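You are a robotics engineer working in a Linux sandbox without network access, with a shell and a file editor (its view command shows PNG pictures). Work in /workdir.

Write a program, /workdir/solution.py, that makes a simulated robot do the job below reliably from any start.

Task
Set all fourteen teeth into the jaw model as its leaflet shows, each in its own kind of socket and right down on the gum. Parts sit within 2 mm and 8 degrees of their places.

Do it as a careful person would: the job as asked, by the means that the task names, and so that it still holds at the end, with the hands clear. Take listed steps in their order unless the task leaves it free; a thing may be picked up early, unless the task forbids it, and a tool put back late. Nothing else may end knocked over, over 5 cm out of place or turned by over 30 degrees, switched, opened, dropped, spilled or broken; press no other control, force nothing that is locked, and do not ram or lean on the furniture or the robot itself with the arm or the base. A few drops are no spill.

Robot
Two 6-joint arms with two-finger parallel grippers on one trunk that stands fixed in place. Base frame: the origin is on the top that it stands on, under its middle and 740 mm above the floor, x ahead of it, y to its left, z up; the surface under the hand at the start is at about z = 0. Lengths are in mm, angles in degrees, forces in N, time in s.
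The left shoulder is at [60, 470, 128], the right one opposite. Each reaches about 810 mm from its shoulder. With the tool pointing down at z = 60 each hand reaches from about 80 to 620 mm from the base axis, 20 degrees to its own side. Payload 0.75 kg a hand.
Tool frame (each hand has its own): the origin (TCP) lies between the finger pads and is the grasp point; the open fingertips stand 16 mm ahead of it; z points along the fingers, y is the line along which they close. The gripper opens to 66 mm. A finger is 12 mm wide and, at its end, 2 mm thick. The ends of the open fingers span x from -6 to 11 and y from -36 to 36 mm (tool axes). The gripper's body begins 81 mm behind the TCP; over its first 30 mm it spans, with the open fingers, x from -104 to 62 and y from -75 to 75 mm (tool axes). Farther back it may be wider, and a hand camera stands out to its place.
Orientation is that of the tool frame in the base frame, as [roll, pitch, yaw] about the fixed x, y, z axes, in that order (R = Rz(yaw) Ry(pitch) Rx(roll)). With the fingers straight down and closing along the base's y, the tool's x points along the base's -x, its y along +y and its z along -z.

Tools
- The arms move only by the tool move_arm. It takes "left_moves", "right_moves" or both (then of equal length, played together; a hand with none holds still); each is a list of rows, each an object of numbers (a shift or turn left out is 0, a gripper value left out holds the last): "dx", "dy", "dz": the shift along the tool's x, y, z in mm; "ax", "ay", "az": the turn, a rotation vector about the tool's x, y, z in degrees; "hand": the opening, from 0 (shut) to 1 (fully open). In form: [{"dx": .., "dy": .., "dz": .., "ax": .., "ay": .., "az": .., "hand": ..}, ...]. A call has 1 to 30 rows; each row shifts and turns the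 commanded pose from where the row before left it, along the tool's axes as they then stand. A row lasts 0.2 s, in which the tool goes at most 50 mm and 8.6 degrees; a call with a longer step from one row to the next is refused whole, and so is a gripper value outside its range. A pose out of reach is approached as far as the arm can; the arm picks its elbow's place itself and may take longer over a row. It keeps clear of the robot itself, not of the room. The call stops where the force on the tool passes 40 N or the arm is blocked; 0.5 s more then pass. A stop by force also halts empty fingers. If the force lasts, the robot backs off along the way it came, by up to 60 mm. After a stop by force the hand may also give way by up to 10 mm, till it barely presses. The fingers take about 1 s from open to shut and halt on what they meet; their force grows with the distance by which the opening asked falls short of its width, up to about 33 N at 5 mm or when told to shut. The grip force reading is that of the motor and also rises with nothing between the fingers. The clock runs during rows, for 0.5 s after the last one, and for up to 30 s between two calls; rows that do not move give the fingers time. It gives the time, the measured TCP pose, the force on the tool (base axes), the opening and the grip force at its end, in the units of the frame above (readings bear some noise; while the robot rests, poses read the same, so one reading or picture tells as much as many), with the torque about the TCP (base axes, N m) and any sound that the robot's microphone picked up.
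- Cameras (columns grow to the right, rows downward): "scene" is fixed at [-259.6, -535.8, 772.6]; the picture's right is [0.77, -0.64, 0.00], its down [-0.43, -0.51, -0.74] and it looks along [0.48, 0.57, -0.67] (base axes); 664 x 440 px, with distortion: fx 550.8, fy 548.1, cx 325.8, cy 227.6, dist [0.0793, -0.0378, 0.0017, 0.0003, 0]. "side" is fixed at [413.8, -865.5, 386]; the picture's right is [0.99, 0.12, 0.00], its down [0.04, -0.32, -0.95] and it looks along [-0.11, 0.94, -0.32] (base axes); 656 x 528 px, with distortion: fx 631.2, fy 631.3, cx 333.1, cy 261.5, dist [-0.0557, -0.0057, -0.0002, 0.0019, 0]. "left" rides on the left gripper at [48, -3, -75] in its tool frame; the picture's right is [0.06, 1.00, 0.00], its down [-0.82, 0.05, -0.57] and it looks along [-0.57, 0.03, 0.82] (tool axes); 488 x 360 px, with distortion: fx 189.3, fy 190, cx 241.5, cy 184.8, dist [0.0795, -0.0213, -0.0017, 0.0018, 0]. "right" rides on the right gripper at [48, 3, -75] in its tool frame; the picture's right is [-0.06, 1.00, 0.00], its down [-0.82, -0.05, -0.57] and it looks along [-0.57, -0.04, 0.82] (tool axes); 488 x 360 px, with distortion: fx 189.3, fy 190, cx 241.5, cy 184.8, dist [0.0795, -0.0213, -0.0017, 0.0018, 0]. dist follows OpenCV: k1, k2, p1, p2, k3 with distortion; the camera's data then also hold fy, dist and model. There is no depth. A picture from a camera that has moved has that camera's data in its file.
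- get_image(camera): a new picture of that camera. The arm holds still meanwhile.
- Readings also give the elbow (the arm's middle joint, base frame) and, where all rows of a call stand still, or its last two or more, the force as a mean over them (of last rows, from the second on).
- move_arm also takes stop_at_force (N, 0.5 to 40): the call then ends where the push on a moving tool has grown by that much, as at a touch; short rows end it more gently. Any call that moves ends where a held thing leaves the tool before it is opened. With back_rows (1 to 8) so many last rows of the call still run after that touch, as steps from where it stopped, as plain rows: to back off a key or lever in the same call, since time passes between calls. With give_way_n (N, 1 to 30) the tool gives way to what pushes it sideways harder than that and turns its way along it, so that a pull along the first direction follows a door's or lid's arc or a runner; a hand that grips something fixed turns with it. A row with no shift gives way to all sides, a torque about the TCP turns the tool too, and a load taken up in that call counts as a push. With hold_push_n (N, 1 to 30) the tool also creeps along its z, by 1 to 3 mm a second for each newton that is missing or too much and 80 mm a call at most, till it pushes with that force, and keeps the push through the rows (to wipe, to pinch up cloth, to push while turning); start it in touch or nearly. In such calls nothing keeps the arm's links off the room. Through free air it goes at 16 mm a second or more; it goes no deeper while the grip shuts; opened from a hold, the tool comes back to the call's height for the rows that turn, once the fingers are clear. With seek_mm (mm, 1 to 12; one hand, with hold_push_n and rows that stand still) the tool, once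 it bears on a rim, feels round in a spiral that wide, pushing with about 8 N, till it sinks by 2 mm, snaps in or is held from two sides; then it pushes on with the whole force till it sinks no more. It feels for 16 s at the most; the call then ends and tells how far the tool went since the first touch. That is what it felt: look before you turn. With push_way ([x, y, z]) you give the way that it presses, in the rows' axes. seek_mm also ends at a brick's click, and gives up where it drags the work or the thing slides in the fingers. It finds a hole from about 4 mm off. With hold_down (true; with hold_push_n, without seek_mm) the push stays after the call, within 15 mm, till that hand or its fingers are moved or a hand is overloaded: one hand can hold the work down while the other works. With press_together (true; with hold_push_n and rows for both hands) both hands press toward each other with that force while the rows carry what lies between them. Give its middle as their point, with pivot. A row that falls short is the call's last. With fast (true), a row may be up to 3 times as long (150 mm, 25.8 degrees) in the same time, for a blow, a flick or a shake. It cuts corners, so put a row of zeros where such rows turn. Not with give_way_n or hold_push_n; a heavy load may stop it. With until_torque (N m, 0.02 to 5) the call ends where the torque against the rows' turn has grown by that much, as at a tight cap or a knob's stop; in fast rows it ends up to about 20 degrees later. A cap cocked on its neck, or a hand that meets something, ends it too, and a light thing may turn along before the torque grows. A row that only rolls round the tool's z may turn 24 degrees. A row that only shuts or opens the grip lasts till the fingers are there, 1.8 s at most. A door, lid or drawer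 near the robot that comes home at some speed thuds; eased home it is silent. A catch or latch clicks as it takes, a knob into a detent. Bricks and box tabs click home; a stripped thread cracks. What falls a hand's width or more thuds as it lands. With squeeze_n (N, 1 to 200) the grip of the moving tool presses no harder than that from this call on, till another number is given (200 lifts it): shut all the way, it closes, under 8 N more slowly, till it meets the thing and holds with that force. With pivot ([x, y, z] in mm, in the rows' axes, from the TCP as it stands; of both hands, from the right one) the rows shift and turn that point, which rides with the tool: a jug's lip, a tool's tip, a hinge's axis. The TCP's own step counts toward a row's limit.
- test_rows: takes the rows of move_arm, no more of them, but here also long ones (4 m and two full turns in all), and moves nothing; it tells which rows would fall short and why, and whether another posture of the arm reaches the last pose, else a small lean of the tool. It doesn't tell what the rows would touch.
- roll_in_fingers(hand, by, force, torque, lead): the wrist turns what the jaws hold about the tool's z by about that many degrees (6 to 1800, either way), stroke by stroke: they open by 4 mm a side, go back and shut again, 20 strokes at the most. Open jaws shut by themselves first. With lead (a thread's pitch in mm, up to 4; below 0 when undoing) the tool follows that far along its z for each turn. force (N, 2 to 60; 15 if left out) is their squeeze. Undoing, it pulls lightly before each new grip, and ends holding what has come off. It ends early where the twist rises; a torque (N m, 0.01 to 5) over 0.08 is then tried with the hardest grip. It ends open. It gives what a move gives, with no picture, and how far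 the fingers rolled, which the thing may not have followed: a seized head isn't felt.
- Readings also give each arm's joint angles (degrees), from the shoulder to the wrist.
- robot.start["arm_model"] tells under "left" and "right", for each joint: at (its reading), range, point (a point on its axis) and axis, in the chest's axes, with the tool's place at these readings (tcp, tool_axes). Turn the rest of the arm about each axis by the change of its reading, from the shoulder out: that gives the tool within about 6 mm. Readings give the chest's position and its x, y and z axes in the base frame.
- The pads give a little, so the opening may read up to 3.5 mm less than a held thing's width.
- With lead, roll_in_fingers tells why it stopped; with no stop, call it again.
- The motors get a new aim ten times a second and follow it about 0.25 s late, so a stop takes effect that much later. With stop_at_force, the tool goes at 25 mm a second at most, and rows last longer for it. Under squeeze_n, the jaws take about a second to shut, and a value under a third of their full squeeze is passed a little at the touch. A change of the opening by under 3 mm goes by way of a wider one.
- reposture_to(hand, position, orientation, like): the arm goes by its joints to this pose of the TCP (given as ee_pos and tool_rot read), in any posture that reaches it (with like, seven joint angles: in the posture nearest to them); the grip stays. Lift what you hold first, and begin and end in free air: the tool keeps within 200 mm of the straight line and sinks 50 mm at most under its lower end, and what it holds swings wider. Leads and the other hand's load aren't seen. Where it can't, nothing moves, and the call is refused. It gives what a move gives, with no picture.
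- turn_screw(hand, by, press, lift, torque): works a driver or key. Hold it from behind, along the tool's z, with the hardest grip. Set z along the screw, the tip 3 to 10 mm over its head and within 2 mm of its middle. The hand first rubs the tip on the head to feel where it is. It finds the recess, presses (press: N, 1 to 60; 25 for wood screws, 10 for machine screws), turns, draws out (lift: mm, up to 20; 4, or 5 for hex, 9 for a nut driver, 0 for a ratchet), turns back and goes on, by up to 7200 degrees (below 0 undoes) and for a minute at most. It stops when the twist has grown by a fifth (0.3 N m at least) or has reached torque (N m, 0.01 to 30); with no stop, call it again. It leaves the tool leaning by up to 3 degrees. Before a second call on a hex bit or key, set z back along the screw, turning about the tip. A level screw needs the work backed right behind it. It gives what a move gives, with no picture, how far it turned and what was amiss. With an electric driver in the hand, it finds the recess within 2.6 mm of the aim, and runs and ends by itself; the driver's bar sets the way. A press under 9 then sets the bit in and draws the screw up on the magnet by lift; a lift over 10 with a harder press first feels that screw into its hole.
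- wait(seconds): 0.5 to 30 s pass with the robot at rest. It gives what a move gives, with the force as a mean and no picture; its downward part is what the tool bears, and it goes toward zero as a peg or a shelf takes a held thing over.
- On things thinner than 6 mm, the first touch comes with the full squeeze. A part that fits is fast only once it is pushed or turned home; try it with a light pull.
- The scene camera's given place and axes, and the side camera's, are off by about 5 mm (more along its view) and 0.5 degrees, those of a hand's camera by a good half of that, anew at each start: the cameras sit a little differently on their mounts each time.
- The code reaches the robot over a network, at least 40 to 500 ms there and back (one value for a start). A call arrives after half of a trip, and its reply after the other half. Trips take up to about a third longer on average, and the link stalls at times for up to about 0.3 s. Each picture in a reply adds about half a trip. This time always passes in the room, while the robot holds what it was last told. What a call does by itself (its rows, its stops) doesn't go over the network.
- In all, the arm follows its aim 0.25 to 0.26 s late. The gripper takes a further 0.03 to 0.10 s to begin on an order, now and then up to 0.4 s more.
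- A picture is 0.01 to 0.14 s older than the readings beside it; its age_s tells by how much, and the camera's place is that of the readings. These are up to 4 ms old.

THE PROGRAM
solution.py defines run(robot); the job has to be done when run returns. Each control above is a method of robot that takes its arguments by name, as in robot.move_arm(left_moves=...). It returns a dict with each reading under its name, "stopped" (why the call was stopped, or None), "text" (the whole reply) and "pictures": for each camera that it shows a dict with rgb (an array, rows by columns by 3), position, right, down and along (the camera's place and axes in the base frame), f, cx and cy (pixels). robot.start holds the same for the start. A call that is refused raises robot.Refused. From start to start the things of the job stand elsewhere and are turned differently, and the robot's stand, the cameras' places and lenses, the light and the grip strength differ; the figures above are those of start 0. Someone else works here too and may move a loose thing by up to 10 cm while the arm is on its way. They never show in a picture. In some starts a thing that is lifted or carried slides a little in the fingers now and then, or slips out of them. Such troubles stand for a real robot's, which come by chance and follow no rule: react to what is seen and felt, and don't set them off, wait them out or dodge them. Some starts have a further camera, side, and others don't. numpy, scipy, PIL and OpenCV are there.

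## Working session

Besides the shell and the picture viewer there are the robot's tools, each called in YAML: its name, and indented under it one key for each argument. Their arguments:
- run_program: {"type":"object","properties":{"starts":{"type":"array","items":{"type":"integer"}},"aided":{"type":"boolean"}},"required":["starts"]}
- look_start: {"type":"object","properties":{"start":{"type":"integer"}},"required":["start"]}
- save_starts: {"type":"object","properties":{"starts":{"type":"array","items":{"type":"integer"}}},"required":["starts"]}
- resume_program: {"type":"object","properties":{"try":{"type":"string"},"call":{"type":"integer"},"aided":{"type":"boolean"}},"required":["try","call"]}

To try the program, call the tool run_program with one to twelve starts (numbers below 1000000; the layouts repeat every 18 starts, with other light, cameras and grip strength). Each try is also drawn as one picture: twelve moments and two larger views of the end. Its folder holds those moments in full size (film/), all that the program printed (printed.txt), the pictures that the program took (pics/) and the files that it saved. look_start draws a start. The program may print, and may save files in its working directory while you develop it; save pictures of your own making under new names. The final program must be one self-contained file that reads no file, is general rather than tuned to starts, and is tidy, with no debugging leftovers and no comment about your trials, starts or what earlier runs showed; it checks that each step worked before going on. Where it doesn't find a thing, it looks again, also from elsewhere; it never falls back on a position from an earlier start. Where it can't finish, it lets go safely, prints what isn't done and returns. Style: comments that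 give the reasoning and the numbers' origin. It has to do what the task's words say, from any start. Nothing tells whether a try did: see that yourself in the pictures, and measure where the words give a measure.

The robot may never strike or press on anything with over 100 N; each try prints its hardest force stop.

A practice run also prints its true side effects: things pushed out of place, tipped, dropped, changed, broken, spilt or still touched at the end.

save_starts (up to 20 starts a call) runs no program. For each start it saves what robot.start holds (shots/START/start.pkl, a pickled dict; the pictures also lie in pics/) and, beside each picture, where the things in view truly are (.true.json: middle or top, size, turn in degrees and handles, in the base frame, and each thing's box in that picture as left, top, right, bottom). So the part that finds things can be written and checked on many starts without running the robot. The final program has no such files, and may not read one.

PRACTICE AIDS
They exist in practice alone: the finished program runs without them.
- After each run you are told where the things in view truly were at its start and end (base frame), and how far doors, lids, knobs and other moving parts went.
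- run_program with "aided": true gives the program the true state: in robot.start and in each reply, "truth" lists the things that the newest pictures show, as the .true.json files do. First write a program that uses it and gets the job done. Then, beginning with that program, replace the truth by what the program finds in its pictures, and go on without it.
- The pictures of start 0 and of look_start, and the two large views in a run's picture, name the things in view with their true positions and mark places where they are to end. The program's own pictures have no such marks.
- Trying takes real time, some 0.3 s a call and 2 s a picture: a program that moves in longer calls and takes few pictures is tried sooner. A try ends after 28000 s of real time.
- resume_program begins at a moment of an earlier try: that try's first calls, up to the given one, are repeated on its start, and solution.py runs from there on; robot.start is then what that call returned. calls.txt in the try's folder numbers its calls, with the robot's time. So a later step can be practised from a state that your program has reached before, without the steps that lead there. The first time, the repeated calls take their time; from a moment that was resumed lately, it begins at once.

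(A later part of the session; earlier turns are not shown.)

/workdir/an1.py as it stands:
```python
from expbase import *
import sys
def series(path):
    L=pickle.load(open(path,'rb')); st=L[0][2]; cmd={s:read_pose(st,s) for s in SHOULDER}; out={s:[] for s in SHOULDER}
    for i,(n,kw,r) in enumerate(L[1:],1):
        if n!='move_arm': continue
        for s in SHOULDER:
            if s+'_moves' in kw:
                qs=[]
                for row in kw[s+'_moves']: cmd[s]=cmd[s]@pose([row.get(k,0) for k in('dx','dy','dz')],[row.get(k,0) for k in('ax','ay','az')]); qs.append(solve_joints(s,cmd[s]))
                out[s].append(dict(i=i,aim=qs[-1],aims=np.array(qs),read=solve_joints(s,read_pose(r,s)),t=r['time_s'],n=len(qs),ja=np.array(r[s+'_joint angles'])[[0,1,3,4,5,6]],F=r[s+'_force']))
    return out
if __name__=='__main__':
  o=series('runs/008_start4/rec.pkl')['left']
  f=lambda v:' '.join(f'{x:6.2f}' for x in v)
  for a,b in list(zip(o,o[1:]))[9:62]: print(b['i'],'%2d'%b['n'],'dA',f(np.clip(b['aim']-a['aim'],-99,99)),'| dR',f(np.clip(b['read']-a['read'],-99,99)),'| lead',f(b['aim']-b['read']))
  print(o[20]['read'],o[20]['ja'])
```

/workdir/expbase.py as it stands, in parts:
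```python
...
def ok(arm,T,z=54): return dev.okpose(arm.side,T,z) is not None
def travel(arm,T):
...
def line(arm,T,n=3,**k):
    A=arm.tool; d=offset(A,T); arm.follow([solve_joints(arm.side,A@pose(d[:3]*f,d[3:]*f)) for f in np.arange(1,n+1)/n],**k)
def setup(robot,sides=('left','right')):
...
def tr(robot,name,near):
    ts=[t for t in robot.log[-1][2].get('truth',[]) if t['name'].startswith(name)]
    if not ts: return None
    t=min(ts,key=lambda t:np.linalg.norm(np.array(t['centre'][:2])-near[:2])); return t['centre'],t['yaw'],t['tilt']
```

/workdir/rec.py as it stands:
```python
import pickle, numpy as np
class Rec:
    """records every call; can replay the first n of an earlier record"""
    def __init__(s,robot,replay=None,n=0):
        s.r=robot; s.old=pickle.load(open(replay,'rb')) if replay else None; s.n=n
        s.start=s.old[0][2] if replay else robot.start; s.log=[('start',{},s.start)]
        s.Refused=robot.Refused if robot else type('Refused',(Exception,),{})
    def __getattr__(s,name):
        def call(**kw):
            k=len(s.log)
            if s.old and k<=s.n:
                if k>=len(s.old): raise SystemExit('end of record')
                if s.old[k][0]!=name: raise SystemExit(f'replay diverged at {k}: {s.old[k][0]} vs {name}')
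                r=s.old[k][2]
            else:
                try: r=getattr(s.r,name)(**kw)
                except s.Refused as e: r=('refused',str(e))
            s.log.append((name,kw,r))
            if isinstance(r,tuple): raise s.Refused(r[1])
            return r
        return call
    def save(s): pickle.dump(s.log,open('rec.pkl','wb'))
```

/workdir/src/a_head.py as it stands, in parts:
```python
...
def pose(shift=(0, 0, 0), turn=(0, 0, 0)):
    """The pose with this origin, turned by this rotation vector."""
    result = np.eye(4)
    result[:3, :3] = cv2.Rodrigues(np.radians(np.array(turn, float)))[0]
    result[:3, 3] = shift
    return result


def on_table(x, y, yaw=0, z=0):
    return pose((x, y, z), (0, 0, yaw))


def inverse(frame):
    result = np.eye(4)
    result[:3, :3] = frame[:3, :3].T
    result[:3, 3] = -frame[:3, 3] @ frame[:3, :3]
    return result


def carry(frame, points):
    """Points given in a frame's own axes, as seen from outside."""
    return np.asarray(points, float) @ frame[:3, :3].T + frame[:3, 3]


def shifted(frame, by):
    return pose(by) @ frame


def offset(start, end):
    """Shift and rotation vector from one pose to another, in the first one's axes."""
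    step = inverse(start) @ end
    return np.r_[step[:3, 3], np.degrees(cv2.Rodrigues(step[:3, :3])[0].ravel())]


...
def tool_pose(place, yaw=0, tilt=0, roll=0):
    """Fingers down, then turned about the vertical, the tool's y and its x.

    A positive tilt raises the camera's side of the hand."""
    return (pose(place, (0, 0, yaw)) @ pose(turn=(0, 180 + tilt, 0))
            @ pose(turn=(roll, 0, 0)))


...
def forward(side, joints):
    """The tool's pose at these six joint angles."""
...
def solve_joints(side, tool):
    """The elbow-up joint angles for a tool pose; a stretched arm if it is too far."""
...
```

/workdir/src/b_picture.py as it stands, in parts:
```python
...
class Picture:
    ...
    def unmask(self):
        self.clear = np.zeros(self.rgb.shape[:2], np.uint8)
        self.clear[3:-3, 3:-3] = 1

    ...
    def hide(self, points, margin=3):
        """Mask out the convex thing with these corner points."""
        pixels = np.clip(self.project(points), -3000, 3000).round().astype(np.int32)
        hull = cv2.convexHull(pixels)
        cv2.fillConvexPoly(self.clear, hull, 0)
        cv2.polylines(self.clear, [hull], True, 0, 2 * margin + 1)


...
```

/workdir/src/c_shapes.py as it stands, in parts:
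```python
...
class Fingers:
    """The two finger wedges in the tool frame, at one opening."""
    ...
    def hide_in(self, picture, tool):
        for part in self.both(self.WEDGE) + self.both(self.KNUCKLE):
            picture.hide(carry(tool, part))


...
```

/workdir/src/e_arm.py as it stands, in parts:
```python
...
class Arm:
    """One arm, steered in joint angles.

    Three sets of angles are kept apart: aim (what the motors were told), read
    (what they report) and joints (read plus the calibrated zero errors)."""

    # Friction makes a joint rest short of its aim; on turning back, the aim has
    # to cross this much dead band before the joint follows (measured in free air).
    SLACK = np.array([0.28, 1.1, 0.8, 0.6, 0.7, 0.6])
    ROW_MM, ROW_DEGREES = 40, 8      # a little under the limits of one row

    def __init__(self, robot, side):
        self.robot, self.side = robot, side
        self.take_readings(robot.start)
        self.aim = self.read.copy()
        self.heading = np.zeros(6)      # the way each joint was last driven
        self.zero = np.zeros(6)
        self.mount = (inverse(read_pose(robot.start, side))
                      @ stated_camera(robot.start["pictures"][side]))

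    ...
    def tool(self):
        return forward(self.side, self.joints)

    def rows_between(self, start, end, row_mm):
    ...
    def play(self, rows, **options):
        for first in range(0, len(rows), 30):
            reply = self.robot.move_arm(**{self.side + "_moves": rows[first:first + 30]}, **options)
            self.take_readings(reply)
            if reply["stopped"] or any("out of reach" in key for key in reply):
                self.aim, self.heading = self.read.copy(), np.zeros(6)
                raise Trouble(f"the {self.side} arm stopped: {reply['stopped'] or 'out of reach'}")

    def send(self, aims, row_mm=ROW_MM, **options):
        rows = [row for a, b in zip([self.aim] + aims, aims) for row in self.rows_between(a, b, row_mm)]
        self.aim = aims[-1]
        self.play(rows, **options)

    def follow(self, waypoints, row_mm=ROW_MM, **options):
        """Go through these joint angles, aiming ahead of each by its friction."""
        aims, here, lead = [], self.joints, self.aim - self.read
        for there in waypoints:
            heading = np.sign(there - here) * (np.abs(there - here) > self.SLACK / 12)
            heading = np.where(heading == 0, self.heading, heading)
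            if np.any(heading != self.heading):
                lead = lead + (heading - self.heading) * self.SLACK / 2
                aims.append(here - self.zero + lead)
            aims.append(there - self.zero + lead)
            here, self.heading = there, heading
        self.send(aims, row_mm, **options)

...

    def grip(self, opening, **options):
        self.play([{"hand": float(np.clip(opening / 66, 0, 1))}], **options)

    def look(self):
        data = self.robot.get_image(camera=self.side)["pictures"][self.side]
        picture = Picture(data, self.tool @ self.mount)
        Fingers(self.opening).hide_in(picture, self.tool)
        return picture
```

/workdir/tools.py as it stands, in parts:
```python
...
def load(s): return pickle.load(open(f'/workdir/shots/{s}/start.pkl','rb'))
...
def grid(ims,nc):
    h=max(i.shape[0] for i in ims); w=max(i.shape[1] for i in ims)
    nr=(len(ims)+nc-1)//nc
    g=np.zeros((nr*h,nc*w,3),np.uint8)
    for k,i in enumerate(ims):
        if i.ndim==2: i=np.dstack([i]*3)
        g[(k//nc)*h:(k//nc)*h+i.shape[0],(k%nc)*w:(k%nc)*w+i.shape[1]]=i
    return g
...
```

```bash
cd /workdir; cat > an2.py <<'E'
from expbase import *
from an1 import series
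def jac(side,q):
    T=forward(side,q); J=[]
    for e in np.eye(6):
        o=offset(T,forward(side,q+.01*e)); J.append(np.r_[T[:3,:3]@o[:3]/1000/np.radians(.01),T[:3,:3]@o[3:]/.01])
    return np.array(J).T
if __name__=='__main__':
 for path in('runs/009_start4/rec.pkl','runs/009_start9/rec.pkl'):
  L=pickle.load(open(path,'rb'))
  for s,o in series(path).items():
    o=o[:-2]; tau=np.array([-jac(s,e['read']).T@np.r_[e['F'],L[e['i']][2][s+'_torque']] for e in o]); lead=np.array([e['aim']-e['read'] for e in o]); Q=np.array([e['read'] for e in o])
    seg=np.cumsum(np.r_[0,np.abs(np.diff(Q,axis=0)).max(1)>9]); 
    for j in range(6):
        A=np.c_[tau[:,j],seg[:,None]==np.unique(seg)]; x=np.linalg.lstsq(A,lead[:,j],rcond=None)[0]; big=[k for k in np.unique(seg) if (seg==k).sum()>10]
        print(s,j,'deg/Nm %.3f'%x[0],'res %.3f'%(A@x-lead[:,j]).std(),'lead sd %.2f'%lead[:,j].std(),'tau range',np.percentile(tau[:,j],[2,98]),'bias',x[1:][big])
E
python3 an2.py
```

```text
left 0 deg/Nm -0.015 res 0.041 lead sd 0.06 tau range [-0.52  0.53] bias [-0.01 -0.02]
left 1 deg/Nm 0.166 res 0.324 lead sd 0.36 tau range [-1.7   1.55] bias [ 0.04 -0.05]
left 2 deg/Nm 0.100 res 0.251 lead sd 0.30 tau range [-2.93  1.65] bias [0.2  0.17]
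left 3 deg/Nm 0.012 res 0.137 lead sd 0.26 tau range [-0.21  0.22] bias [-0.05 -0.33]
left 4 deg/Nm 0.130 res 0.283 lead sd 0.32 tau range [-2.16  0.89] bias [0.06 0.22]
left 5 deg/Nm 0.149 res 0.097 lead sd 0.13 tau range [-0.04  0.04] bias [ 0.11 -0.04]
right 0 deg/Nm -0.055 res 0.078 lead sd 0.10 tau range [-0.45  0.47] bias [-0.05 -0.11]
right 1 deg/Nm 0.312 res 0.517 lead sd 0.59 tau range [-1.51  1.6 ] bias [-0.54 -0.76]
right 2 deg/Nm 0.037 res 0.252 lead sd 0.26 tau range [-2.97  3.45] bias [0.19 0.22]
right 3 deg/Nm 0.481 res 0.154 lead sd 0.20 tau range [-0.21  0.24] bias [0.08 0.25]
right 4 deg/Nm 0.034 res 0.260 lead sd 0.26 tau range [-1.83  2.49] bias [-0.21 -0.25]
right 5 deg/Nm 0.001 res 0.110 lead sd 0.18 tau range [-0.05  0.05] bias [-0.02 -0.29]
left 0 deg/Nm 0.014 res 0.052 lead sd 0.13 tau range [-0.46  0.45] bias [0.04 0.06]
left 1 deg/Nm 0.245 res 0.221 lead sd 0.32 tau range [-1.57  1.56] bias [-0.06  0.1 ]
left 2 deg/Nm 0.128 res 0.197 lead sd 0.31 tau range [-2.13  1.58] bias [ 0.12 -0.2 ]
left 3 deg/Nm 0.468 res 0.132 lead sd 0.24 tau range [-0.17  0.2 ] bias [-0.17 -0.37]
left 4 deg/Nm 0.143 res 0.233 lead sd 0.26 tau range [-1.3   0.77] bias [-0.13  0.05]
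left 5 deg/Nm -1.483 res 0.119 lead sd 0.21 tau range [-0.05  0.05] bias [-0.05  0.14]
right 0 deg/Nm 0.001 res 0.045 lead sd 0.06 tau range [-0.46  0.45] bias [-0.02 -0.04]
right 1 deg/Nm 0.196 res 0.254 lead sd 0.31 tau range [-1.32  1.78] bias [ 0.1  -0.07]
right 2 deg/Nm 0.078 res 0.162 lead sd 0.21 tau range [-3.17  1.98] bias [0.3  0.48]
right 3 deg/Nm 0.614 res 0.134 lead sd 0.20 tau range [-0.23  0.23] bias [0.12 0.29]
right 4 deg/Nm 0.172 res 0.218 lead sd 0.26 tau range [-2.15  1.1 ] bias [-0.17 -0.25]
right 5 deg/Nm 0.287 res 0.084 lead sd 0.09 tau range [-0.05  0.04] bias [-0.13 -0.18]
```

```bash
cd /workdir; cat > solution.py <<'E'
import sys; sys.path.insert(0,'/workdir')
from expbase import *
def run(robot):
    robot=Rec(robot); out=[]
    try: go(robot,out)
    finally: robot.save(); pickle.dump(out,open('out.pkl','wb'))
TIP=np.array([2.5,0,35])
def jac(a,q):
    T=forward(a.side,q); J=[]
    for e in np.eye(6):
        U=forward(a.side,q+.01*e); J.append(np.r_[carry(U,TIP)-carry(T,TIP),T[:3,:3]@offset(T,U)[3:]]/.01)
    return np.array(J).T
def go(robot,out):
    rng=np.random.default_rng(int(abs(robot.start['left_ee_pos'][0])*10))
    arms={s:Arm(robot,s) for s in SHOULDER}; park={s:tool_pose((230,480 if s=='left' else -480,200)) for s in arms}
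    for s,a in arms.items():
        T=a.tool; T[:2,3]+=(SHOULDER[s][:2]-T[:2,3])*.1; a.follow([solve_joints(s,T),solve_joints(s,park[s])])
    SL=np.array([.2,1.1,.8,.3,.45,.4]); RUN=np.array([.5,1.8,1.7,1.4,0,1.2])
    for s,a in arms.items():
        sg=1 if s=='left' else -1
        for p in((330,sg*70,135),(260,sg*20,135),(250,sg*250,135)):
          for m in('S','Sfast','W'):
            T=tool_pose(np.array(p)+rng.uniform(-10,10,3),-sg*50+rng.uniform(-30,30),rng.uniform(-10,10)); a.follow([solve_joints(s,shifted(T,(0,0,30)))]); qg=solve_joints(s,T); goal=carry(T,TIP); J=jac(a,qg)
            run=RUN.copy(); run[3]*=-np.sign(J[:2,0]@J[:2,3]); run[4]=-(J[:2,:4]@run[:4])@J[:2,4]/(J[:2,4]@J[:2,4])
            aim=qg+np.sign(run)*SL/2; E=[];Q=[]
            def stroke(aim,fast=False):
                rows=a.rows_between(a.aim,aim-run,40); qs=[aim-run*f for f in((1,.5,0) if fast else(1,.75,.5,.3,.12,0))]
                for x,y in zip(qs,qs[1:]): rows+=a.rows_between(x,y,40)
                a.aim=aim.copy(); a.heading=np.sign(run); a.play(rows)
            def note(): E.append(carry(a.tool,TIP)-goal); Q.append(a.read-qg)
            if m[0]=='S':
                for k in range(4):
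                    stroke(aim,m=='Sfast'); note(); aim=aim+(qg-a.read)*(1 if k==0 else .7)
                q2=solve_joints(s,shifted(T,(0,0,-4))); stroke(aim+q2-qg,m=='Sfast'); note()
            else:
                stroke(aim); note(); bias=a.aim-a.read-np.sign(run)*SL/2
                for k in range(4):
                    d=np.zeros(6); d[3:5]=np.linalg.solve(J[:2,3:5],-E[-1][:2]); h=np.sign(d)*(np.abs(d)>.05)
                    x=a.read+bias+d+h*SL/2; y=a.read+bias+d; rows=a.rows_between(a.aim,x,40)+[{}]+a.rows_between(x,y,40); a.aim=y; a.play(rows); note()
                d=np.zeros(6); d[1]=.55+.45; a.send([a.aim+d],3); note(); a.heading=np.array([0,1,0,0,0,0.])
            out.append((s,m,np.array(E),np.array(Q))); print(s,m,np.array(E).ravel().round(1))
        travel(a,park[s])
E
```

```text
(no output)
```

run_program:
  starts: [22,27,41]

```text
start 22: the program ran to its end; ended at 189 s after 118 calls; force stops 0; side effects: none; picture: runs/010_start22/film.png
truly, at the start (base frame, mm): jaw model base middle [304.0, -8.0, 19.0], turned -92.0 degrees; incisor tooth middle [172.0, -168.0, 23.0], turned 146.0 degrees; incisor tooth middle [430.0, -104.0, 23.0], turned -112.0 degrees; canine tooth middle [246.0, -303.0, 25.0], turned 37.0 degrees; premolar tooth middle [169.0, 249.0, 21.0], turned -155.0 degrees; premolar tooth middle [461.0, 268.0, 21.0], turned 171.0 degrees; molar tooth middle [146.0, 52.0, 21.0], turned 160.0 degrees; molar tooth middle [302.0, 306.0, 21.0], turned 174.0 degrees; incisor tooth middle [328.0, -290.0, 23.0], turned 152.0 degrees; incisor tooth middle [367.0, 323.0, 23.0], turned 33.0 degrees; canine tooth middle [437.0, -161.0, 25.0], turned -62.0 degrees; premolar tooth middle [104.0,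 -41.0, 21.0], turned -8.0 degrees; premolar tooth middle [448.0, -24.0, 21.0], turned 169.0 degrees; molar tooth middle [468.0, -211.0, 21.0], turned -130.0 degrees; molar tooth middle [446.0, 139.0, 21.0], turned -156.0 degrees; tooth rack middle [310.0, -190.0, 11.0], turned -90.0 degrees
truly, at the end (base frame, mm): jaw model base middle [304.0, -8.0, 19.0], turned -92.0 degrees; incisor tooth middle [172.0, -168.0, 23.0], turned 146.0 degrees; incisor tooth middle [430.0, -104.0, 23.0], turned -112.0 degrees; canine tooth middle [246.0, -303.0, 25.0], turned 37.0 degrees; premolar tooth middle [169.0, 249.0, 21.0], turned -155.0 degrees; premolar tooth middle [461.0, 268.0, 21.0], turned 171.0 degrees; molar tooth middle [146.0, 52.0, 21.0], turned 160.0 degrees; molar tooth middle [302.0, 306.0, 21.0], turned 174.0 degrees; incisor tooth middle [328.0, -290.0, 23.0], turned 152.0 degrees; incisor tooth middle [367.0, 323.0, 23.0], turned 33.0 degrees; canine tooth middle [437.0, -161.0, 25.0], turned -62.0 degrees; premolar tooth middle [104.0, -41.0, 21.0], turned -8.0 degrees; premolar tooth middle [448.0, -24.0, 21.0], turned 169.0 degrees; molar tooth middle [468.0, -211.0, 21.0], turned -130.0 degrees; molar tooth middle [446.0, 139.0, 21.0], turned -156.0 degrees; cooling fan middle [245.0, -405.0, 30.0], turned 0.0 degrees
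left S [ 0.1  1.1 -1.3  0.3  0.1  0.3  0.7 -0.7  1.8 -0.1  0.2 -0.9  0.   0.3 -3.6]
left Sfast [ 1.1  0.7 -1.1 -0.3 -0.5  1.7 -1.1  0.3 -3.7 -0.3 -0.5  0.4  0.6  0.1 -4.6]
left W [ 0.2 -0.7  0.2 -0.3  0.7 -0.3  0.   0.4 -0.2  0.1  0.3 -0.3  0.3 -0.1 -1.   0.6 -0.7 -2.8]
left S [-0.2  0.4  0.1  1.   0.   0.2 -0.6  1.  -1.8 -0.5 -0.5 -0.2 -1.  -0.7 -3.1]
left Sfast [-0.7 -0.6  1.   0.7 -0.7 -2.3  1.3  1.6 -1.5 -0.5  0.8 -4.3 -0.5 -0.9 -2.5]
left W [-0.3  0.   1.5  0.9  0.6  1.5  0.7  0.1  0.6  0.6  0.1  0.5  0.5  0.2  0.3  0.2  1.1 -6.6]
left S [-1.6  0.5  1.8  0.8  1.3 -1.1 -0.4 -1.  -0.1  0.7  1.  -1.1 -0.5 -0.2 -3.7]
left Sfast [-1.7  0.9  1.3 -0.3  0.1  1.4  0.5 -0.8 -0.6  0.1 -0.2 -1.1  0.2  0.8 -5.5]
left W [-1.4  0.8  0.7  0.6  0.   0.5 -0.4 -0.5  0.4 -0.1 -0.2  0.4 -0.  -0.2  0.3  0.1 -0.3 -1.9]
right S [ 0.  -0.1 -0.1 -0.5 -0.2 -2.5  0.4 -0.3  1.  -0.2  0.1 -2.5  1.2  0.5 -2.6]
right Sfast [ 0.5 -1.2 -0.3  1.1  2.  -0.7  2.2 -1.   1.3 -0.4  0.3 -1.1 -2.2  0.  -7.4]
right W [ 0.4 -1.  -0.3  0.4  0.9 -1.4  0.3  0.9 -1.5  0.2  0.6 -1.8  0.1  0.5 -1.8  0.4  0.6 -5.1]
right S [ 1.4  0.2 -0.7  0.4  0.2  0.1 -1.2 -1.1 -5.  -0.5  0.2  0.8 -0.1 -0.4 -5.2]
right Sfast [-0.8 -0.4 -1.5 -0.6  1.8 -1.  -0.  -1.5 -2.6  1.2 -0.9  2.5  1.4  0.1 -2. ]
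right W [ 1.   1.  -0.3  0.8  0.  -0.3 -0.4 -1.4 -2.   0.2 -0.6 -4.  -0.1 -0.7 -5.4 -0.4 -1.6 -8.8]
right S [-1.2 -1.2 -1.7  0.3  0.6  1.5  1.1  1.2  1.7  0.1  0.3  0.1  0.3 -0.7 -4.6]
right Sfast [-0.8 -0.3  0.6  0.1  0.3 -1.5 -0.1 -0.5  0.5 -0.4 -0.8  0.8  0.6  0.2 -4.1]
right W [-0.3 -1.  -0.5 -0.3  0.1 -0.5 -0.2  0.2 -0.4 -0.1  0.3 -0.3  0.   0.4 -0.1  0.3  0.9 -2.1]

start 27: the program ran to its end; ended at 189 s after 118 calls; force stops 0; side effects: none; picture: runs/010_start27/film.png
truly, at the start (base frame, mm): jaw model base middle [303.0, 22.0, 19.0], turned -90.0 degrees; incisor tooth middle [172.0, 19.0, 23.0], turned -64.0 degrees; incisor tooth middle [462.0, -275.0, 23.0], turned 54.0 degrees; canine tooth middle [265.0, -328.0, 25.0], turned -108.0 degrees; premolar tooth middle [148.0, 147.0, 21.0], turned 115.0 degrees; premolar tooth middle [441.0, -43.0, 21.0], turned -120.0 degrees; molar tooth middle [433.0, 79.0, 21.0], turned -152.0 degrees; molar tooth middle [151.0, -35.0, 21.0], turned -164.0 degrees; incisor tooth middle [274.0, -283.0, 23.0], turned 64.0 degrees; incisor tooth middle [458.0, 198.0, 23.0], turned -76.0 degrees; canine tooth middle [442.0, 9.0, 25.0], turned 147.0 degrees; premolar tooth middle [109.0, -187.0, 21.0], turned 98.0 degrees; premolar tooth middle [276.0, 324.0, 21.0], turned 77.0 degrees; molar tooth middle [445.0, -123.0, 21.0], turned 163.0 degrees; molar tooth middle [178.0, 333.0, 21.0], turned 115.0 degrees; tooth rack middle [310.0, -190.0, 11.0], turned -90.0 degrees
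truly, at the end (base frame, mm): jaw model base middle [303.0, 22.0, 19.0], turned -90.0 degrees; incisor tooth middle [172.0, 19.0, 23.0], turned -64.0 degrees; incisor tooth middle [462.0, -275.0, 23.0], turned 54.0 degrees; canine tooth middle [265.0, -328.0, 25.0], turned -108.0 degrees; premolar tooth middle [148.0, 147.0, 21.0], turned 115.0 degrees; premolar tooth middle [441.0, -43.0, 21.0], turned -120.0 degrees; molar tooth middle [433.0, 79.0, 21.0], turned -152.0 degrees; molar tooth middle [151.0, -35.0, 21.0], turned -164.0 degrees; incisor tooth middle [274.0, -283.0, 23.0], turned 64.0 degrees; incisor tooth middle [458.0, 198.0, 23.0], turned -76.0 degrees; canine tooth middle [442.0, 9.0, 25.0], turned 147.0 degrees; premolar tooth middle [109.0, -187.0, 21.0], turned 98.0 degrees; premolar tooth middle [276.0, 324.0, 21.0], turned 77.0 degrees; molar tooth middle [445.0, -123.0, 21.0], turned 163.0 degrees; molar tooth middle [178.0, 333.0, 21.0], turned 115.0 degrees; cooling fan middle [245.0, -405.0, 30.0], turned 0.0 degrees
left S [-0.1 -0.2 -1.7  0.1  0.1 -2.2 -0.2 -0.8 -0.2 -0.3  0.9 -1.8 -0.8 -0.4 -3.2]
left Sfast [-0.8 -0.8 -2.1  0.4  1.9 -2.4 -0.3  1.3 -1.4  2.  -0.6  2.6  0.7 -0.8 -3.8]
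left W [-0.9 -0.  -0.8 -0.4 -0.4 -1.4  0.1 -1.  -1.8  0.3 -0.8 -2.   0.3 -0.7 -2.1  0.4 -0.3 -5.9]
left S [-0.7  0.2 -4.4 -0.5  0.1  1.6  1.5  0.7  1.4  0.3 -0.2  0.   0.8 -0.6 -4.8]
left Sfast [ 0.5 -0.3 -1.1 -0.8 -0.3 -2.1 -0.5 -1.   0.2  0.3  1.6 -3.6  0.6  1.5 -4.1]
left W [-0.7  0.  -2.6  0.2  0.5 -3.1  0.1  0.3 -2.9  0.2  0.2 -2.8  0.3 -0.  -2.9  0.4 -0.4 -4. ]
left S [-0.4 -0.6 -0.8  0.9  0.3  0.8 -0.4  0.9 -0.  -0.6 -0.1 -0.1  0.7 -0.2 -4.3]
left Sfast [-0.8  2.4  0.1  0.4 -1.4 -0.1  0.9  0.4  0.4  0.  -1.9 -0.4  0.6  0.6 -3.9]
left W [-0.3  1.1 -0.2 -0.4 -0.6 -0.6 -0.3 -0.6 -0.6 -0.4 -0.5 -0.4 -0.4 -0.5 -0.3 -0.6  0.  -2.6]
right S [ 1.2 -0.3 -0.6 -1.3  0.8 -1.6  0.1 -0.3  1.4  1.1 -0.5 -0.  -0.3  0.4 -3.8]
right Sfast [ 1.5 -0.2 -1.5 -0.7 -1.1 -3.7  0.7 -0.8  2.3  0.1 -1.2  2.4 -0.7  1.6 -2.3]
right W [ 2.1 -0.6  0.1 -0.3 -1.  -0.5 -0.4  1.1 -0.2  0.2  0.2 -0.4  0.2  0.1 -0.5 -0.6 -0.5 -4.6]
right S [ 2.7 -0.3 -3.1  0.1  0.   1.4 -1.  -0.2 -1.6 -1.3 -0.2  2.   1.2  0.7 -1.1]
right Sfast [ 1.6  0.1  2.2  1.1 -1.5 -4.2  1.4 -1.1 -1.2 -0.4  1.3  0.4 -1.2  0.6 -3.1]
right W [ 0.8 -0.1 -0.1  0.1 -1.6 -0.3  1.  -0.9  0.   0.9 -1.   0.1  0.6 -0.8  0.2  0.5 -1.2 -4.4]
right S [-0.1  0.5  1.5  1.1 -0.  -0.2 -0.6 -0.5  0.5  0.7 -0.3 -1.1  0.5 -0.  -4.6]
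right Sfast [ 1.3  0.2  2.3  0.7  0.5 -1.7 -1.  -1.   0.2 -0.8 -0.1  2.3 -0.2 -0.1 -5.5]
right W [-0.  -0.   1.2  0.1 -0.4  1.1  0.1 -0.5  1.1  0.1 -0.4  1.2  0.1 -0.4  1.2  0.6  0.1 -0.3]

start 41: the program ran to its end; ended at 179 s after 118 calls; force stops 0; side effects: none; picture: runs/010_start41/film.png
truly, at the start (base frame, mm): jaw model base middle [303.0, 10.0, 19.0], turned -90.0 degrees; incisor tooth middle [345.0, -332.0, 23.0], turned 115.0 degrees; incisor tooth middle [119.0, -66.0, 23.0], turned 24.0 degrees; canine tooth middle [146.0, 57.0, 25.0], turned 121.0 degrees; premolar tooth middle [138.0, 153.0, 21.0], turned 107.0 degrees; premolar tooth middle [471.0, 172.0, 21.0], turned 129.0 degrees; molar tooth middle [455.0, 245.0, 21.0], turned -70.0 degrees; molar tooth middle [454.0, -40.0, 21.0], turned 157.0 degrees; incisor tooth middle [444.0, -104.0, 23.0], turned 80.0 degrees; incisor tooth middle [367.0, 377.0, 23.0], turned 75.0 degrees; canine tooth middle [182.0, -97.0, 25.0], turned -151.0 degrees; premolar tooth middle [326.0, -291.0, 21.0], turned 162.0 degrees; premolar tooth middle [449.0, 40.0, 21.0], turned -178.0 degrees; molar tooth middle [413.0, -283.0, 21.0], turned 66.0 degrees; molar tooth middle [447.0, 110.0, 21.0], turned 119.0 degrees; tooth rack middle [310.0, -190.0, 11.0], turned -90.0 degrees
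truly, at the end (base frame, mm): jaw model base middle [303.0, 10.0, 19.0], turned -90.0 degrees; incisor tooth middle [345.0, -332.0, 23.0], turned 115.0 degrees; incisor tooth middle [119.0, -66.0, 23.0], turned 24.0 degrees; canine tooth middle [146.0, 57.0, 25.0], turned 121.0 degrees; premolar tooth middle [138.0, 153.0, 21.0], turned 107.0 degrees; premolar tooth middle [471.0, 172.0, 21.0], turned 129.0 degrees; molar tooth middle [455.0, 245.0, 21.0], turned -70.0 degrees; molar tooth middle [454.0, -40.0, 21.0], turned 157.0 degrees; incisor tooth middle [444.0, -104.0, 23.0], turned 80.0 degrees; incisor tooth middle [367.0, 377.0, 23.0], turned 75.0 degrees; canine tooth middle [182.0, -97.0, 25.0], turned -151.0 degrees; premolar tooth middle [326.0, -291.0, 21.0], turned 162.0 degrees; premolar tooth middle [449.0, 40.0, 21.0], turned -178.0 degrees; molar tooth middle [413.0, -283.0, 21.0], turned 66.0 degrees; molar tooth middle [447.0, 110.0, 21.0], turned 119.0 degrees; cooling fan middle [245.0, -405.0, 30.0], turned 0.0 degrees
left S [ 0.6  0.2 -1.7 -0.8  0.1 -1.5  0.6  0.4  0.7 -0.2 -0.  -1.2  0.2  0.4 -4.5]
left Sfast [-0.7  0.4 -1.3  0.4 -0.7 -1.7 -0.   0.3 -1.3  0.1  0.8  0.   0.4 -0.7 -3.2]
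left W [ 0.7  0.6 -1.6 -0.9  0.4 -1.6 -0.4  1.  -0.3 -0.1 -0.1  0.2  0.  -0.1  0.3  0.1  0.2 -3.7]
left S [ 0.8  1.3 -4.3  0.5 -0.3  0.9 -0.7 -0.1 -2.   0.8 -0.2  1.3  0.1 -0.1 -4.1]
left Sfast [ 1.9  1.  -2.1 -0.6  1.  -4.5 -0.4 -0.5 -1.2 -0.1 -0.1  1.7  0.4 -0.8 -2.2]
left W [ 1.   1.2 -2.5 -0.  -0.  -2.8  0.1 -0.  -2.8  0.   0.1 -2.9  0.   0.1 -2.9 -0.1  0.1 -6.7]
left S [ 1.1  1.1  0.2  0.2 -0.   0.5 -0.1  0.   0.4 -0.4 -0.3 -0.2  0.4  0.5 -3.7]
left Sfast [ 1.6  1.4  0.8 -0.5  0.1 -1.2 -0.2 -0.2  1.6 -0.1  0.2 -0.1 -0.5 -0.1 -3.9]
left W [ 1.4  0.6  0.5  0.1  0.7  0.5  0.1  0.7  0.5  0.1  0.7  0.6  0.1  0.7  0.7 -0.4  0.4 -1.3]
right S [ 0.8 -0.6  1.2 -0.9 -0.2 -0.4 -1.   0.2 -0.1  0.6  0.  -0.9  0.1 -0.1 -4.6]
right Sfast [-0.4 -0.5  0.2  0.7  0.5 -0.2 -0.1 -0.2 -2.1 -0.1 -0.5 -1.4 -0.6 -0.2 -3.9]
right W [-0.8 -1.   0.3 -0.2  0.5  0.3 -0.3  0.2  0.3 -0.3  0.3  0.4  0.8  0.2  0.   1.   0.5 -2.6]
right S [-0.8  0.  -0.6  0.7 -0.2 -0.2 -0.9 -0.6 -0.4  0.8  0.1 -1.6  0.5  0.2 -3.6]
right Sfast [-0.4 -1.  -1.   0.  -0.1  0.7  0.3 -0.1  1.1 -0.4 -0.3 -0.5  0.1  0.6 -4.3]
right W [-0.1 -0.2 -0.1  0.6  1.3 -0.6  0.2 -0.  -0.5  0.2 -0.1 -0.7  0.1 -0.1 -0.9 -0.3 -0.9 -6. ]
right S [-1.4  0.1 -1.2  0.6 -0.6 -0.2  0.3  0.5  0.3  0.1 -0.2 -0.4 -0.4  0.  -3.8]
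right Sfast [-0.4 -0.9 -0.7 -0.6 -0.3  0.4 -0.5  0.5 -0.3  0.1  0.8 -0.3 -0.3 -0.5 -3.6]
right W [-1.  -1.1 -1.7 -1.1 -0.1 -1.8 -0.7 -0.2 -1.7 -0.7 -0.1 -1.6 -0.7 -0.  -1.5 -0.9 -0.4 -4.7]
```

```bash
cd /workdir; python3 - <<'E'
import pickle,glob,numpy as np
np.set_printoptions(precision=2,suppress=True,linewidth=200)
O=sum([pickle.load(open(f,'rb')) for f in glob.glob('runs/010*/out.pkl')],[])
for m in('S','Sfast','W'):
    E=np.array([o[2] for o in O if o[1]==m]); Q=np.array([o[3] for o in O if o[1]==m]); l=np.linalg.norm(E[...,:2],axis=2)
    print(m,'lat median',np.median(l,0),'p90',np.percentile(l,90,0),'z mean',E[...,2].mean(0),'sd',E[...,2].std(0)); print(Q.std(0)); print(Q[:,0].mean(0))
E
```

```text
S lat median [1.06 0.73 0.99 0.61 0.51] p90 [1.68 1.25 1.58 1.17 1.22] z mean [-0.98 -0.15 -0.11 -0.43 -3.83] sd [1.68 1.2  1.62 1.08 0.91]
[[0.12 0.34 0.31 0.26 0.31 0.2 ]
 [0.17 0.15 0.25 0.21 0.22 0.29]
 [0.11 0.13 0.28 0.15 0.23 0.17]
 [0.09 0.15 0.22 0.23 0.23 0.26]
 [0.1  0.19 0.24 0.19 0.22 0.22]]
[-0.05  0.02  0.09  0.07 -0.08 -0.02]
Sfast lat median [1.21 0.86 1.   0.83 0.84] p90 [2.13 1.93 1.89 1.73 1.65] z mean [-0.23 -1.29 -0.46  0.02 -3.88] sd [1.33 1.74 1.52 1.88 1.3 ]
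[[0.12 0.3  0.43 0.22 0.39 0.2 ]
 [0.09 0.24 0.37 0.16 0.27 0.18]
 [0.14 0.14 0.29 0.15 0.24 0.25]
 [0.12 0.15 0.26 0.16 0.27 0.21]
 [0.07 0.19 0.26 0.15 0.19 0.17]]
[-0.06 -0.01 -0.    0.11  0.07  0.  ]
W lat median [1.06 0.76 0.68 0.4  0.46 0.77] p90 [1.56 1.17 1.24 0.72 0.73 1.18] z mean [-0.34 -0.62 -0.66 -0.76 -0.91 -4.12] sd [1.11 1.2  1.15 1.4  1.59 2.11]
[[0.11 0.28 0.36 0.24 0.31 0.14]
 [0.11 0.28 0.36 0.23 0.49 0.15]
 [0.1  0.28 0.34 0.25 0.46 0.15]
 [0.11 0.28 0.33 0.22 0.42 0.16]
 [0.11 0.28 0.33 0.23 0.41 0.15]
 [0.12 0.26 0.36 0.24 0.43 0.17]]
[-0.08  0.01  0.02  0.09  0.03 -0.05]
```

```bash
cd /workdir; cat > /tmp/v1.py <<'E'
import sys,pickle,cv2; sys.path.insert(0,'/workdir')
from tools import *
L=pickle.load(open('/workdir/runs/008_start4/rec.pkl','rb')); ims=[]
for i,(n,kw,r) in enumerate(L):
    if n=='get_image' and i>40: ims.append(cv2.resize(r['pictures'][kw['camera']]['rgb'][10:240,165:325],None,fx=1.7,fy=1.7,interpolation=cv2.INTER_CUBIC))
save('a',grid(ims[14:21]+ims[28:35]+ims[0:7],7))
E
python3 /tmp/v1.py
```

```text
(no output)
```

View /workdir/v/a.png

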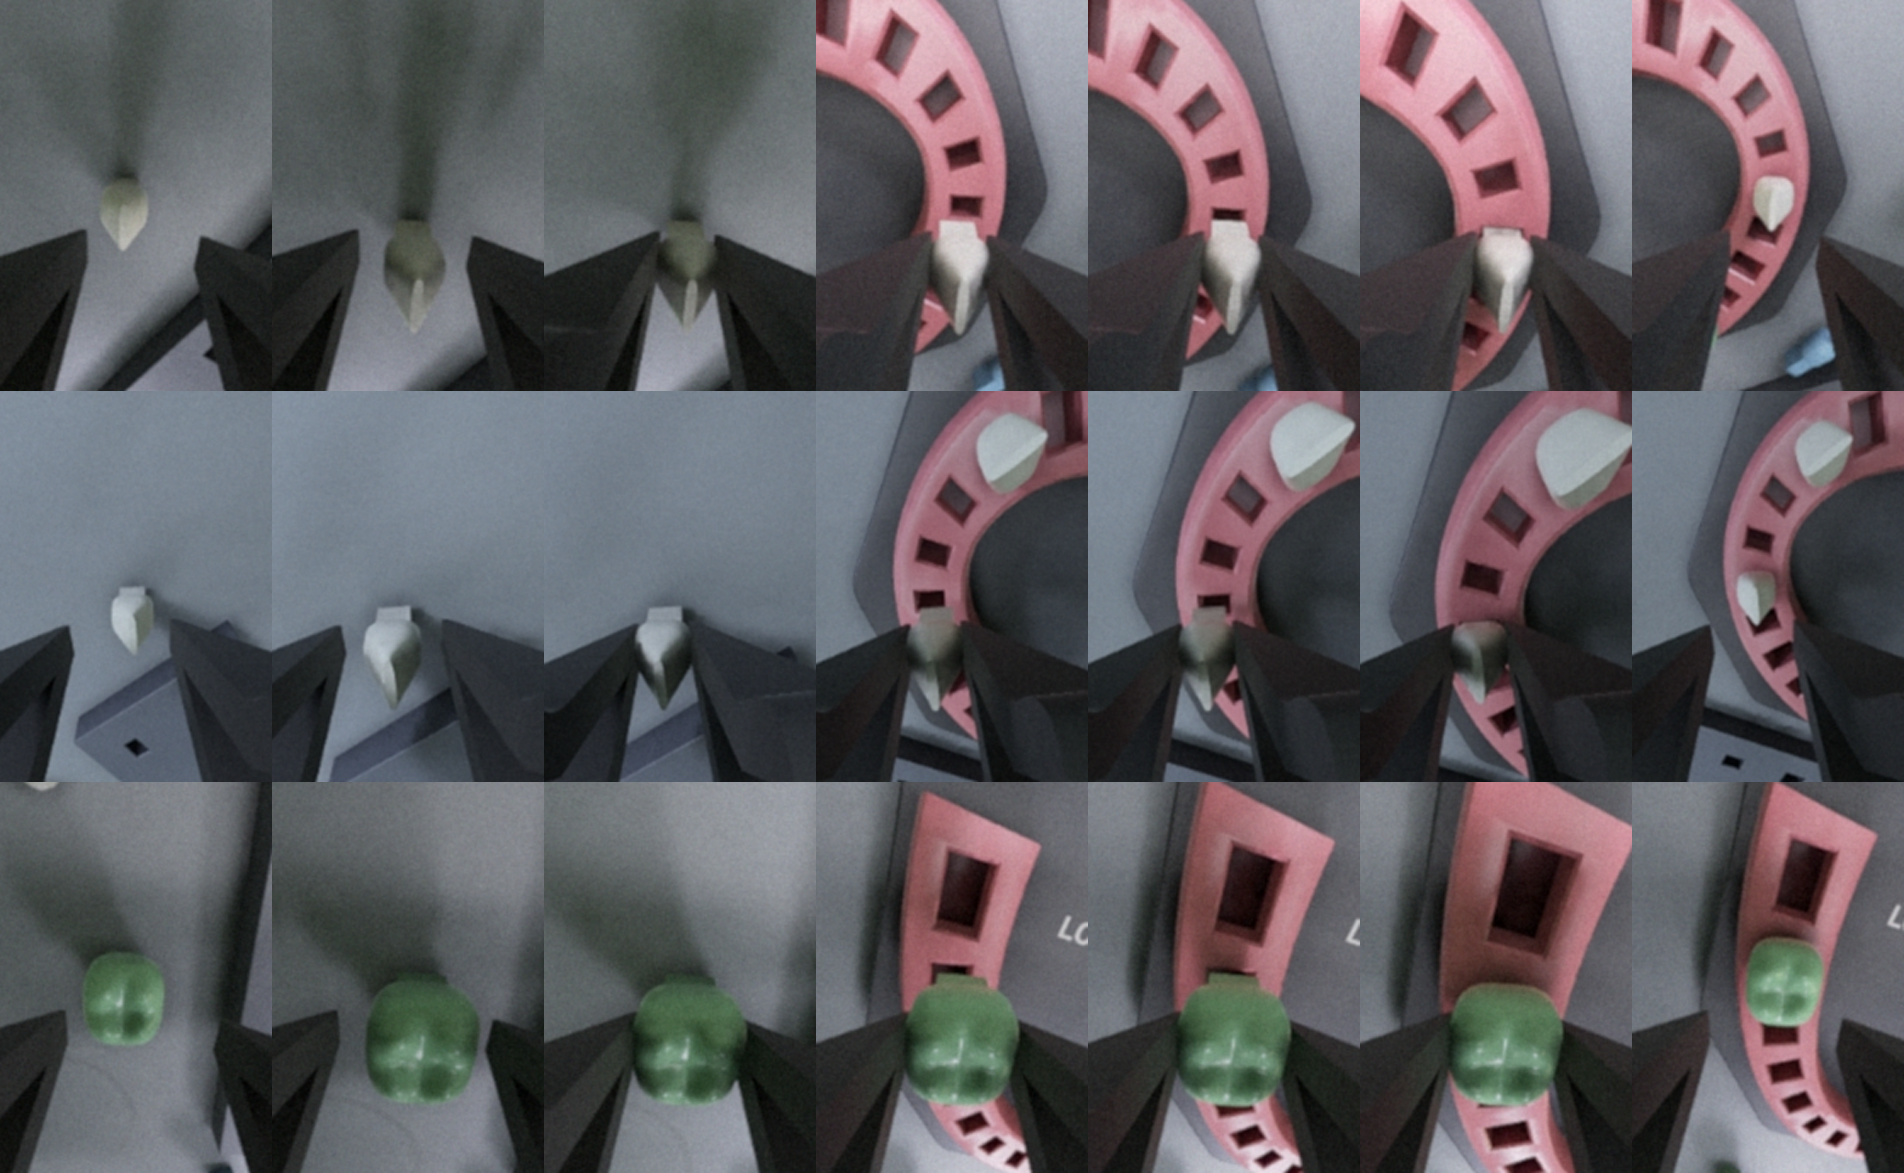

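```bash
cd /workdir; python3 - <<'E'
s=open('src/e_arm.py').read()
a=s.index("    def follow(self"); b=s.index("    def grip(self")
s=s[:a]+'''    def aims_for(self, waypoints):
        """Aims that lead each joint through the waypoints by its friction."""
        aims, here = [], self.joints
        for there in waypoints:
            heading = np.where(np.abs(there - here) > 0.02, np.sign(there - here), self.heading)
            lead = self.bias + heading * self.SLACK / 2 - self.zero
            if np.any(heading != self.heading):
                aims.append(here + lead)
            aims.append(there + lead)
            here, self.heading = there, heading
        return aims

    def follow(self, waypoints, row_mm=ROW_MM, learn=0.5):
        """Go through these joint angles; in free air, learn from where it ends."""
        moved = np.abs(waypoints[-1] - self.joints) + np.ptp(waypoints, axis=0) > 0.25
        self.send(self.aims_for(waypoints), row_mm)
        self.bias += learn * moved * np.clip(waypoints[-1] - self.joints, -1, 1)

    def slopes(self, joints, point):
        """How far a point of the tool moves for a degree of each joint."""
        here = carry(forward(self.side, joints), point)
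        return np.array([carry(forward(self.side, joints + 0.01 * e), point) - here
                         for e in np.eye(6)]).T / 0.01

    def stroke(self, tool, point, rise):
        """Waypoints on which a point of the tool comes straight down to its place.

        Small steps end at random within a joint's stick and slip, but a joint
        that slides in steadily stops within about 0.15 degrees. So every joint
        gets a run-up, and elbow and wrist cancel what that adds sideways."""
        goal = solve_joints(self.side, tool)
        run = goal - solve_joints(self.side, shifted(tool, (0, 0, rise)))
        run[0], run[1], run[5] = 0.3, max(run[1], 0.05 * rise), 0.8
        slopes = self.slopes(goal, point)
        run[2:5] += np.linalg.lstsq(slopes[:, 2:5], [0, 0, -rise] - slopes @ run, rcond=0.05)[0]
        return [goal - part * run for part in (1, 0.75, 0.5, 0.3, 0.12, 0)]

'''+s[b:]
s=s.replace("SLACK = np.array([0.28, 1.1, 0.8, 0.6, 0.7, 0.6])","SLACK = np.array([0.2, 1.1, 0.8, 0.3, 0.45, 0.4])").replace("        self.zero = np.zeros(6)\n","        self.bias = np.zeros(6)         # the middle of its dead band: aim minus read\n        self.zero = np.zeros(6)\n")
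open('src/e_arm.py','w').write(s)
E
cat > solution.py <<'E'
import sys; sys.path.insert(0,'/workdir')
from expbase import *
def run(robot):
    robot=Rec(robot); out=[]
    try: go(robot,out)
    finally: robot.save(); pickle.dump(out,open('out.pkl','wb'))
def go(robot,out):
    arms,jaw,park=setup(robot); print('calls',len(robot.log)); free=list(JAW.sockets); rng=np.random.default_rng(0); done=set()
    for side,a in arms.items():
      for kind in KINDS:
        best=None
        if kind in done or (side=='left' and len(done)>=2): continue
        for t in robot.start['truth']:
            if not t['name'].startswith(kind.name) or t['tilt']: continue
            for f1 in(0,180):
                G=tool_pose((0,0,kind.grip_height-5),f1,0)@pose((-2.5,0,-16)); P=on_table(*t['centre'][:2],t['yaw'])
                if not(ok(a,P@G,10) and ok(a,shifted(P@G,(0,0,80)),10)): continue
                for i,(k,S) in enumerate(free):
                    for f2 in(0,180):
                        S2=jaw@S@on_table(0,0,f2,-16)
                        if k is kind and ok(a,S2@G,10) and ok(a,shifted(S2@G,(0,0,55)),10):
                            c=-solve_joints(side,S2@G)[2]-solve_joints(side,P@G)[2]*.3
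                            if best is None or c<best[0]: best=(c,t,P,G,i,S@on_table(0,0,f2))
        if best is None: continue
        done.add(kind)
        _,t,P,G,i,S=best; free.pop(i); print('=====',side,kind.name,t['centre'],t['yaw'])
        a.grip(2*kind.half_width[1]+14); TIP=np.array([2.5,0,16])
        if not travel(a,shifted(P@G,(0,0,70))): print('no way'); continue
        a.follow(a.stroke(shifted(P@G,(0,0,38)),TIP,25),learn=.7)
        p=a.look(); fs=[Fit(p,kind,shifted(P,(x,y,0)),(6,6,1,.5,.5,3),(8,6,4,3,2,2)) for x in(-6,0,6) for y in(-6,0,6)]; f=max(fs,key=lambda f:f.share)
        print('look',round(f.share,2),offset(P,f.pose),f.doubt); P=f.pose
        if f.share<.7: continue
        a.follow(a.stroke(P@G,TIP,30),learn=.7); print(' down',offset(P@G,a.tool))
        p=a.look(); f=Fit(p,kind,P,(2,2,1,.5,.5,2),(5,3,2,2)); print('around',round(f.share,2),offset(inverse(G),inverse(a.tool)@f.pose),f.doubt); H0=inverse(a.tool)@f.pose
        a.grip(0); line(a,shifted(a.tool,(0,0,85)),row_mm=25)
        H=H0; W=jaw@S
        def see(n):
            nonlocal H,W
            p=a.look(); p.unmask(); fs=[Fit(p,kind,a.tool@H@pose((0,0,24))@pose(turn=(0,t,0))@pose((0,0,-24)),(.7,1,.7,2,4,3),(3,2,2),pivot=a.tool@H@pose((0,0,24))) for t in(0,-6,6)]; f=max(fs,key=lambda f:f.share); H=inverse(a.tool)@f.pose
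            if n: print('inhand',round(f.share,2),offset(H0,H),a.opening,tr(robot,kind.name,W[:3,3]))
            if n<2: return
            Fingers(a.opening).hide_in(p,a.tool); p.hide(carry(f.pose,kind.points))
            for k,s in JAW.sockets:
                if not any(s is s2 for _,s2 in free) and np.linalg.norm(s[:3,3]-S[:3,3])>1: p.hide(carry(jaw@s,k.crown-[0,0,18]))
            f=Fit(p,JAW,W@inverse(S),(2,2,1,.4,.4,.6),(6,4,3,2,2),pivot=W); print('jaw',round(f.share,2),round(f.count),f.change); W=f.pose@S
        see(1)
        if not travel(a,shifted(W@inverse(H),(0,0,45))): print('no way 2'); return
        a.follow(a.stroke(shifted(W,(0,0,8))@inverse(H),H[:3,3],25),learn=.7); see(2)
        a.follow(a.stroke(shifted(W,(0,0,5))@inverse(H),H[:3,3],16),learn=.5)
        for k in range(13):
            off=np.r_[rng.uniform(-2.6,2.6,2),0]*(k<12); yaw=rng.uniform(-3,3)*(k<12); T=W@on_table(off[0],off[1],yaw)@inverse(H)
            way=a.stroke(T,H[:3,3],16); sl=a.slopes(way[-1],H[:3,3]); aims=a.aims_for(way); d=np.zeros(6); d[[1,3,4]]=np.linalg.solve(sl[:,[1,3,4]],[0,0,-9])
            base=aims[-1]+d; a.send(aims+[aims[-1]+d*f for f in(.33,.66,1)]); o1=offset(W,a.tool@H); F1=a.force; o2=o3=None
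            base=base-a.heading*a.SLACK/2*[1,0,0,1,1,1]; N=np.linalg.inv(sl[:2,3:5])
            def ring(rs):
                aims=[]
                for j,r in enumerate(rs):
                    x=base.copy(); x[3:5]+=N@(r*np.array([np.cos(j*np.pi/3),np.sin(j*np.pi/3)])); aims.append(x)
                a.send(aims+[base]); return offset(W,a.tool@H)
            if o1[2]>-3.5:
                o2=ring([2.5]*12)
                if o2[2]>-3.5: o3=ring([4.5]*12)
            print('  try',off[:2],round(yaw,1),'->',o1[[0,1,2,5]],F1[2],None if o2 is None else o2[:3],None if o3 is None else o3[:3]); out.append((kind.name,off,yaw,o1,o2,o3))
            if k==12: break
            a.follow([solve_joints(side,shifted(a.tool,(0,0,z))) for z in(8,16)],8,learn=0)
            if o2 is not None or k%4==3: see(1+(k%4==3))
        if offset(W,a.tool@H)[2]>-3.5: print('NOT IN'); return
        a.grip(2*kind.half_width[1]+8); a.follow([solve_joints(side,shifted(a.tool,(0,0,z))) for z in(15,40)],15); p=a.look(); print('after',tr(robot,kind.name,W[:3,3]))
        f=Fit(p,kind,W@pose((0,0,-18)),(1,1,3,1,1,2),(4,3,2,2)); print('seat',f.share,offset(W,f.pose),f.doubt)
        a.grip(0); T=W@pose((0,0,kind.height-18))@tool_pose((0,0,0),0 if G[0,0]<0 else 180)@pose((-2.5,0,-16)); way=a.stroke(T,TIP,16); aims=a.aims_for(way); a.send(aims+[aims[-1]+[0,x,x*.5,0,0,0] for x in(.4,.8,1.2)]); print('press',offset(T,a.tool),a.force,a.reply['text'][-150:] if 'sound' in a.reply['text'] else '')
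        a.follow([solve_joints(side,shifted(a.tool,(0,0,z))) for z in(10,25)],15); a.grip(35); p=a.look(); print('after push',tr(robot,kind.name,W[:3,3]))
        f=Fit(p,kind,W@pose((0,0,-18)),(1,1,3,1,1,2),(4,3,2,2)); print('seat',f.share,offset(W,f.pose),f.doubt)
      travel(a,park[side])
E
```

```text
(no output)
```

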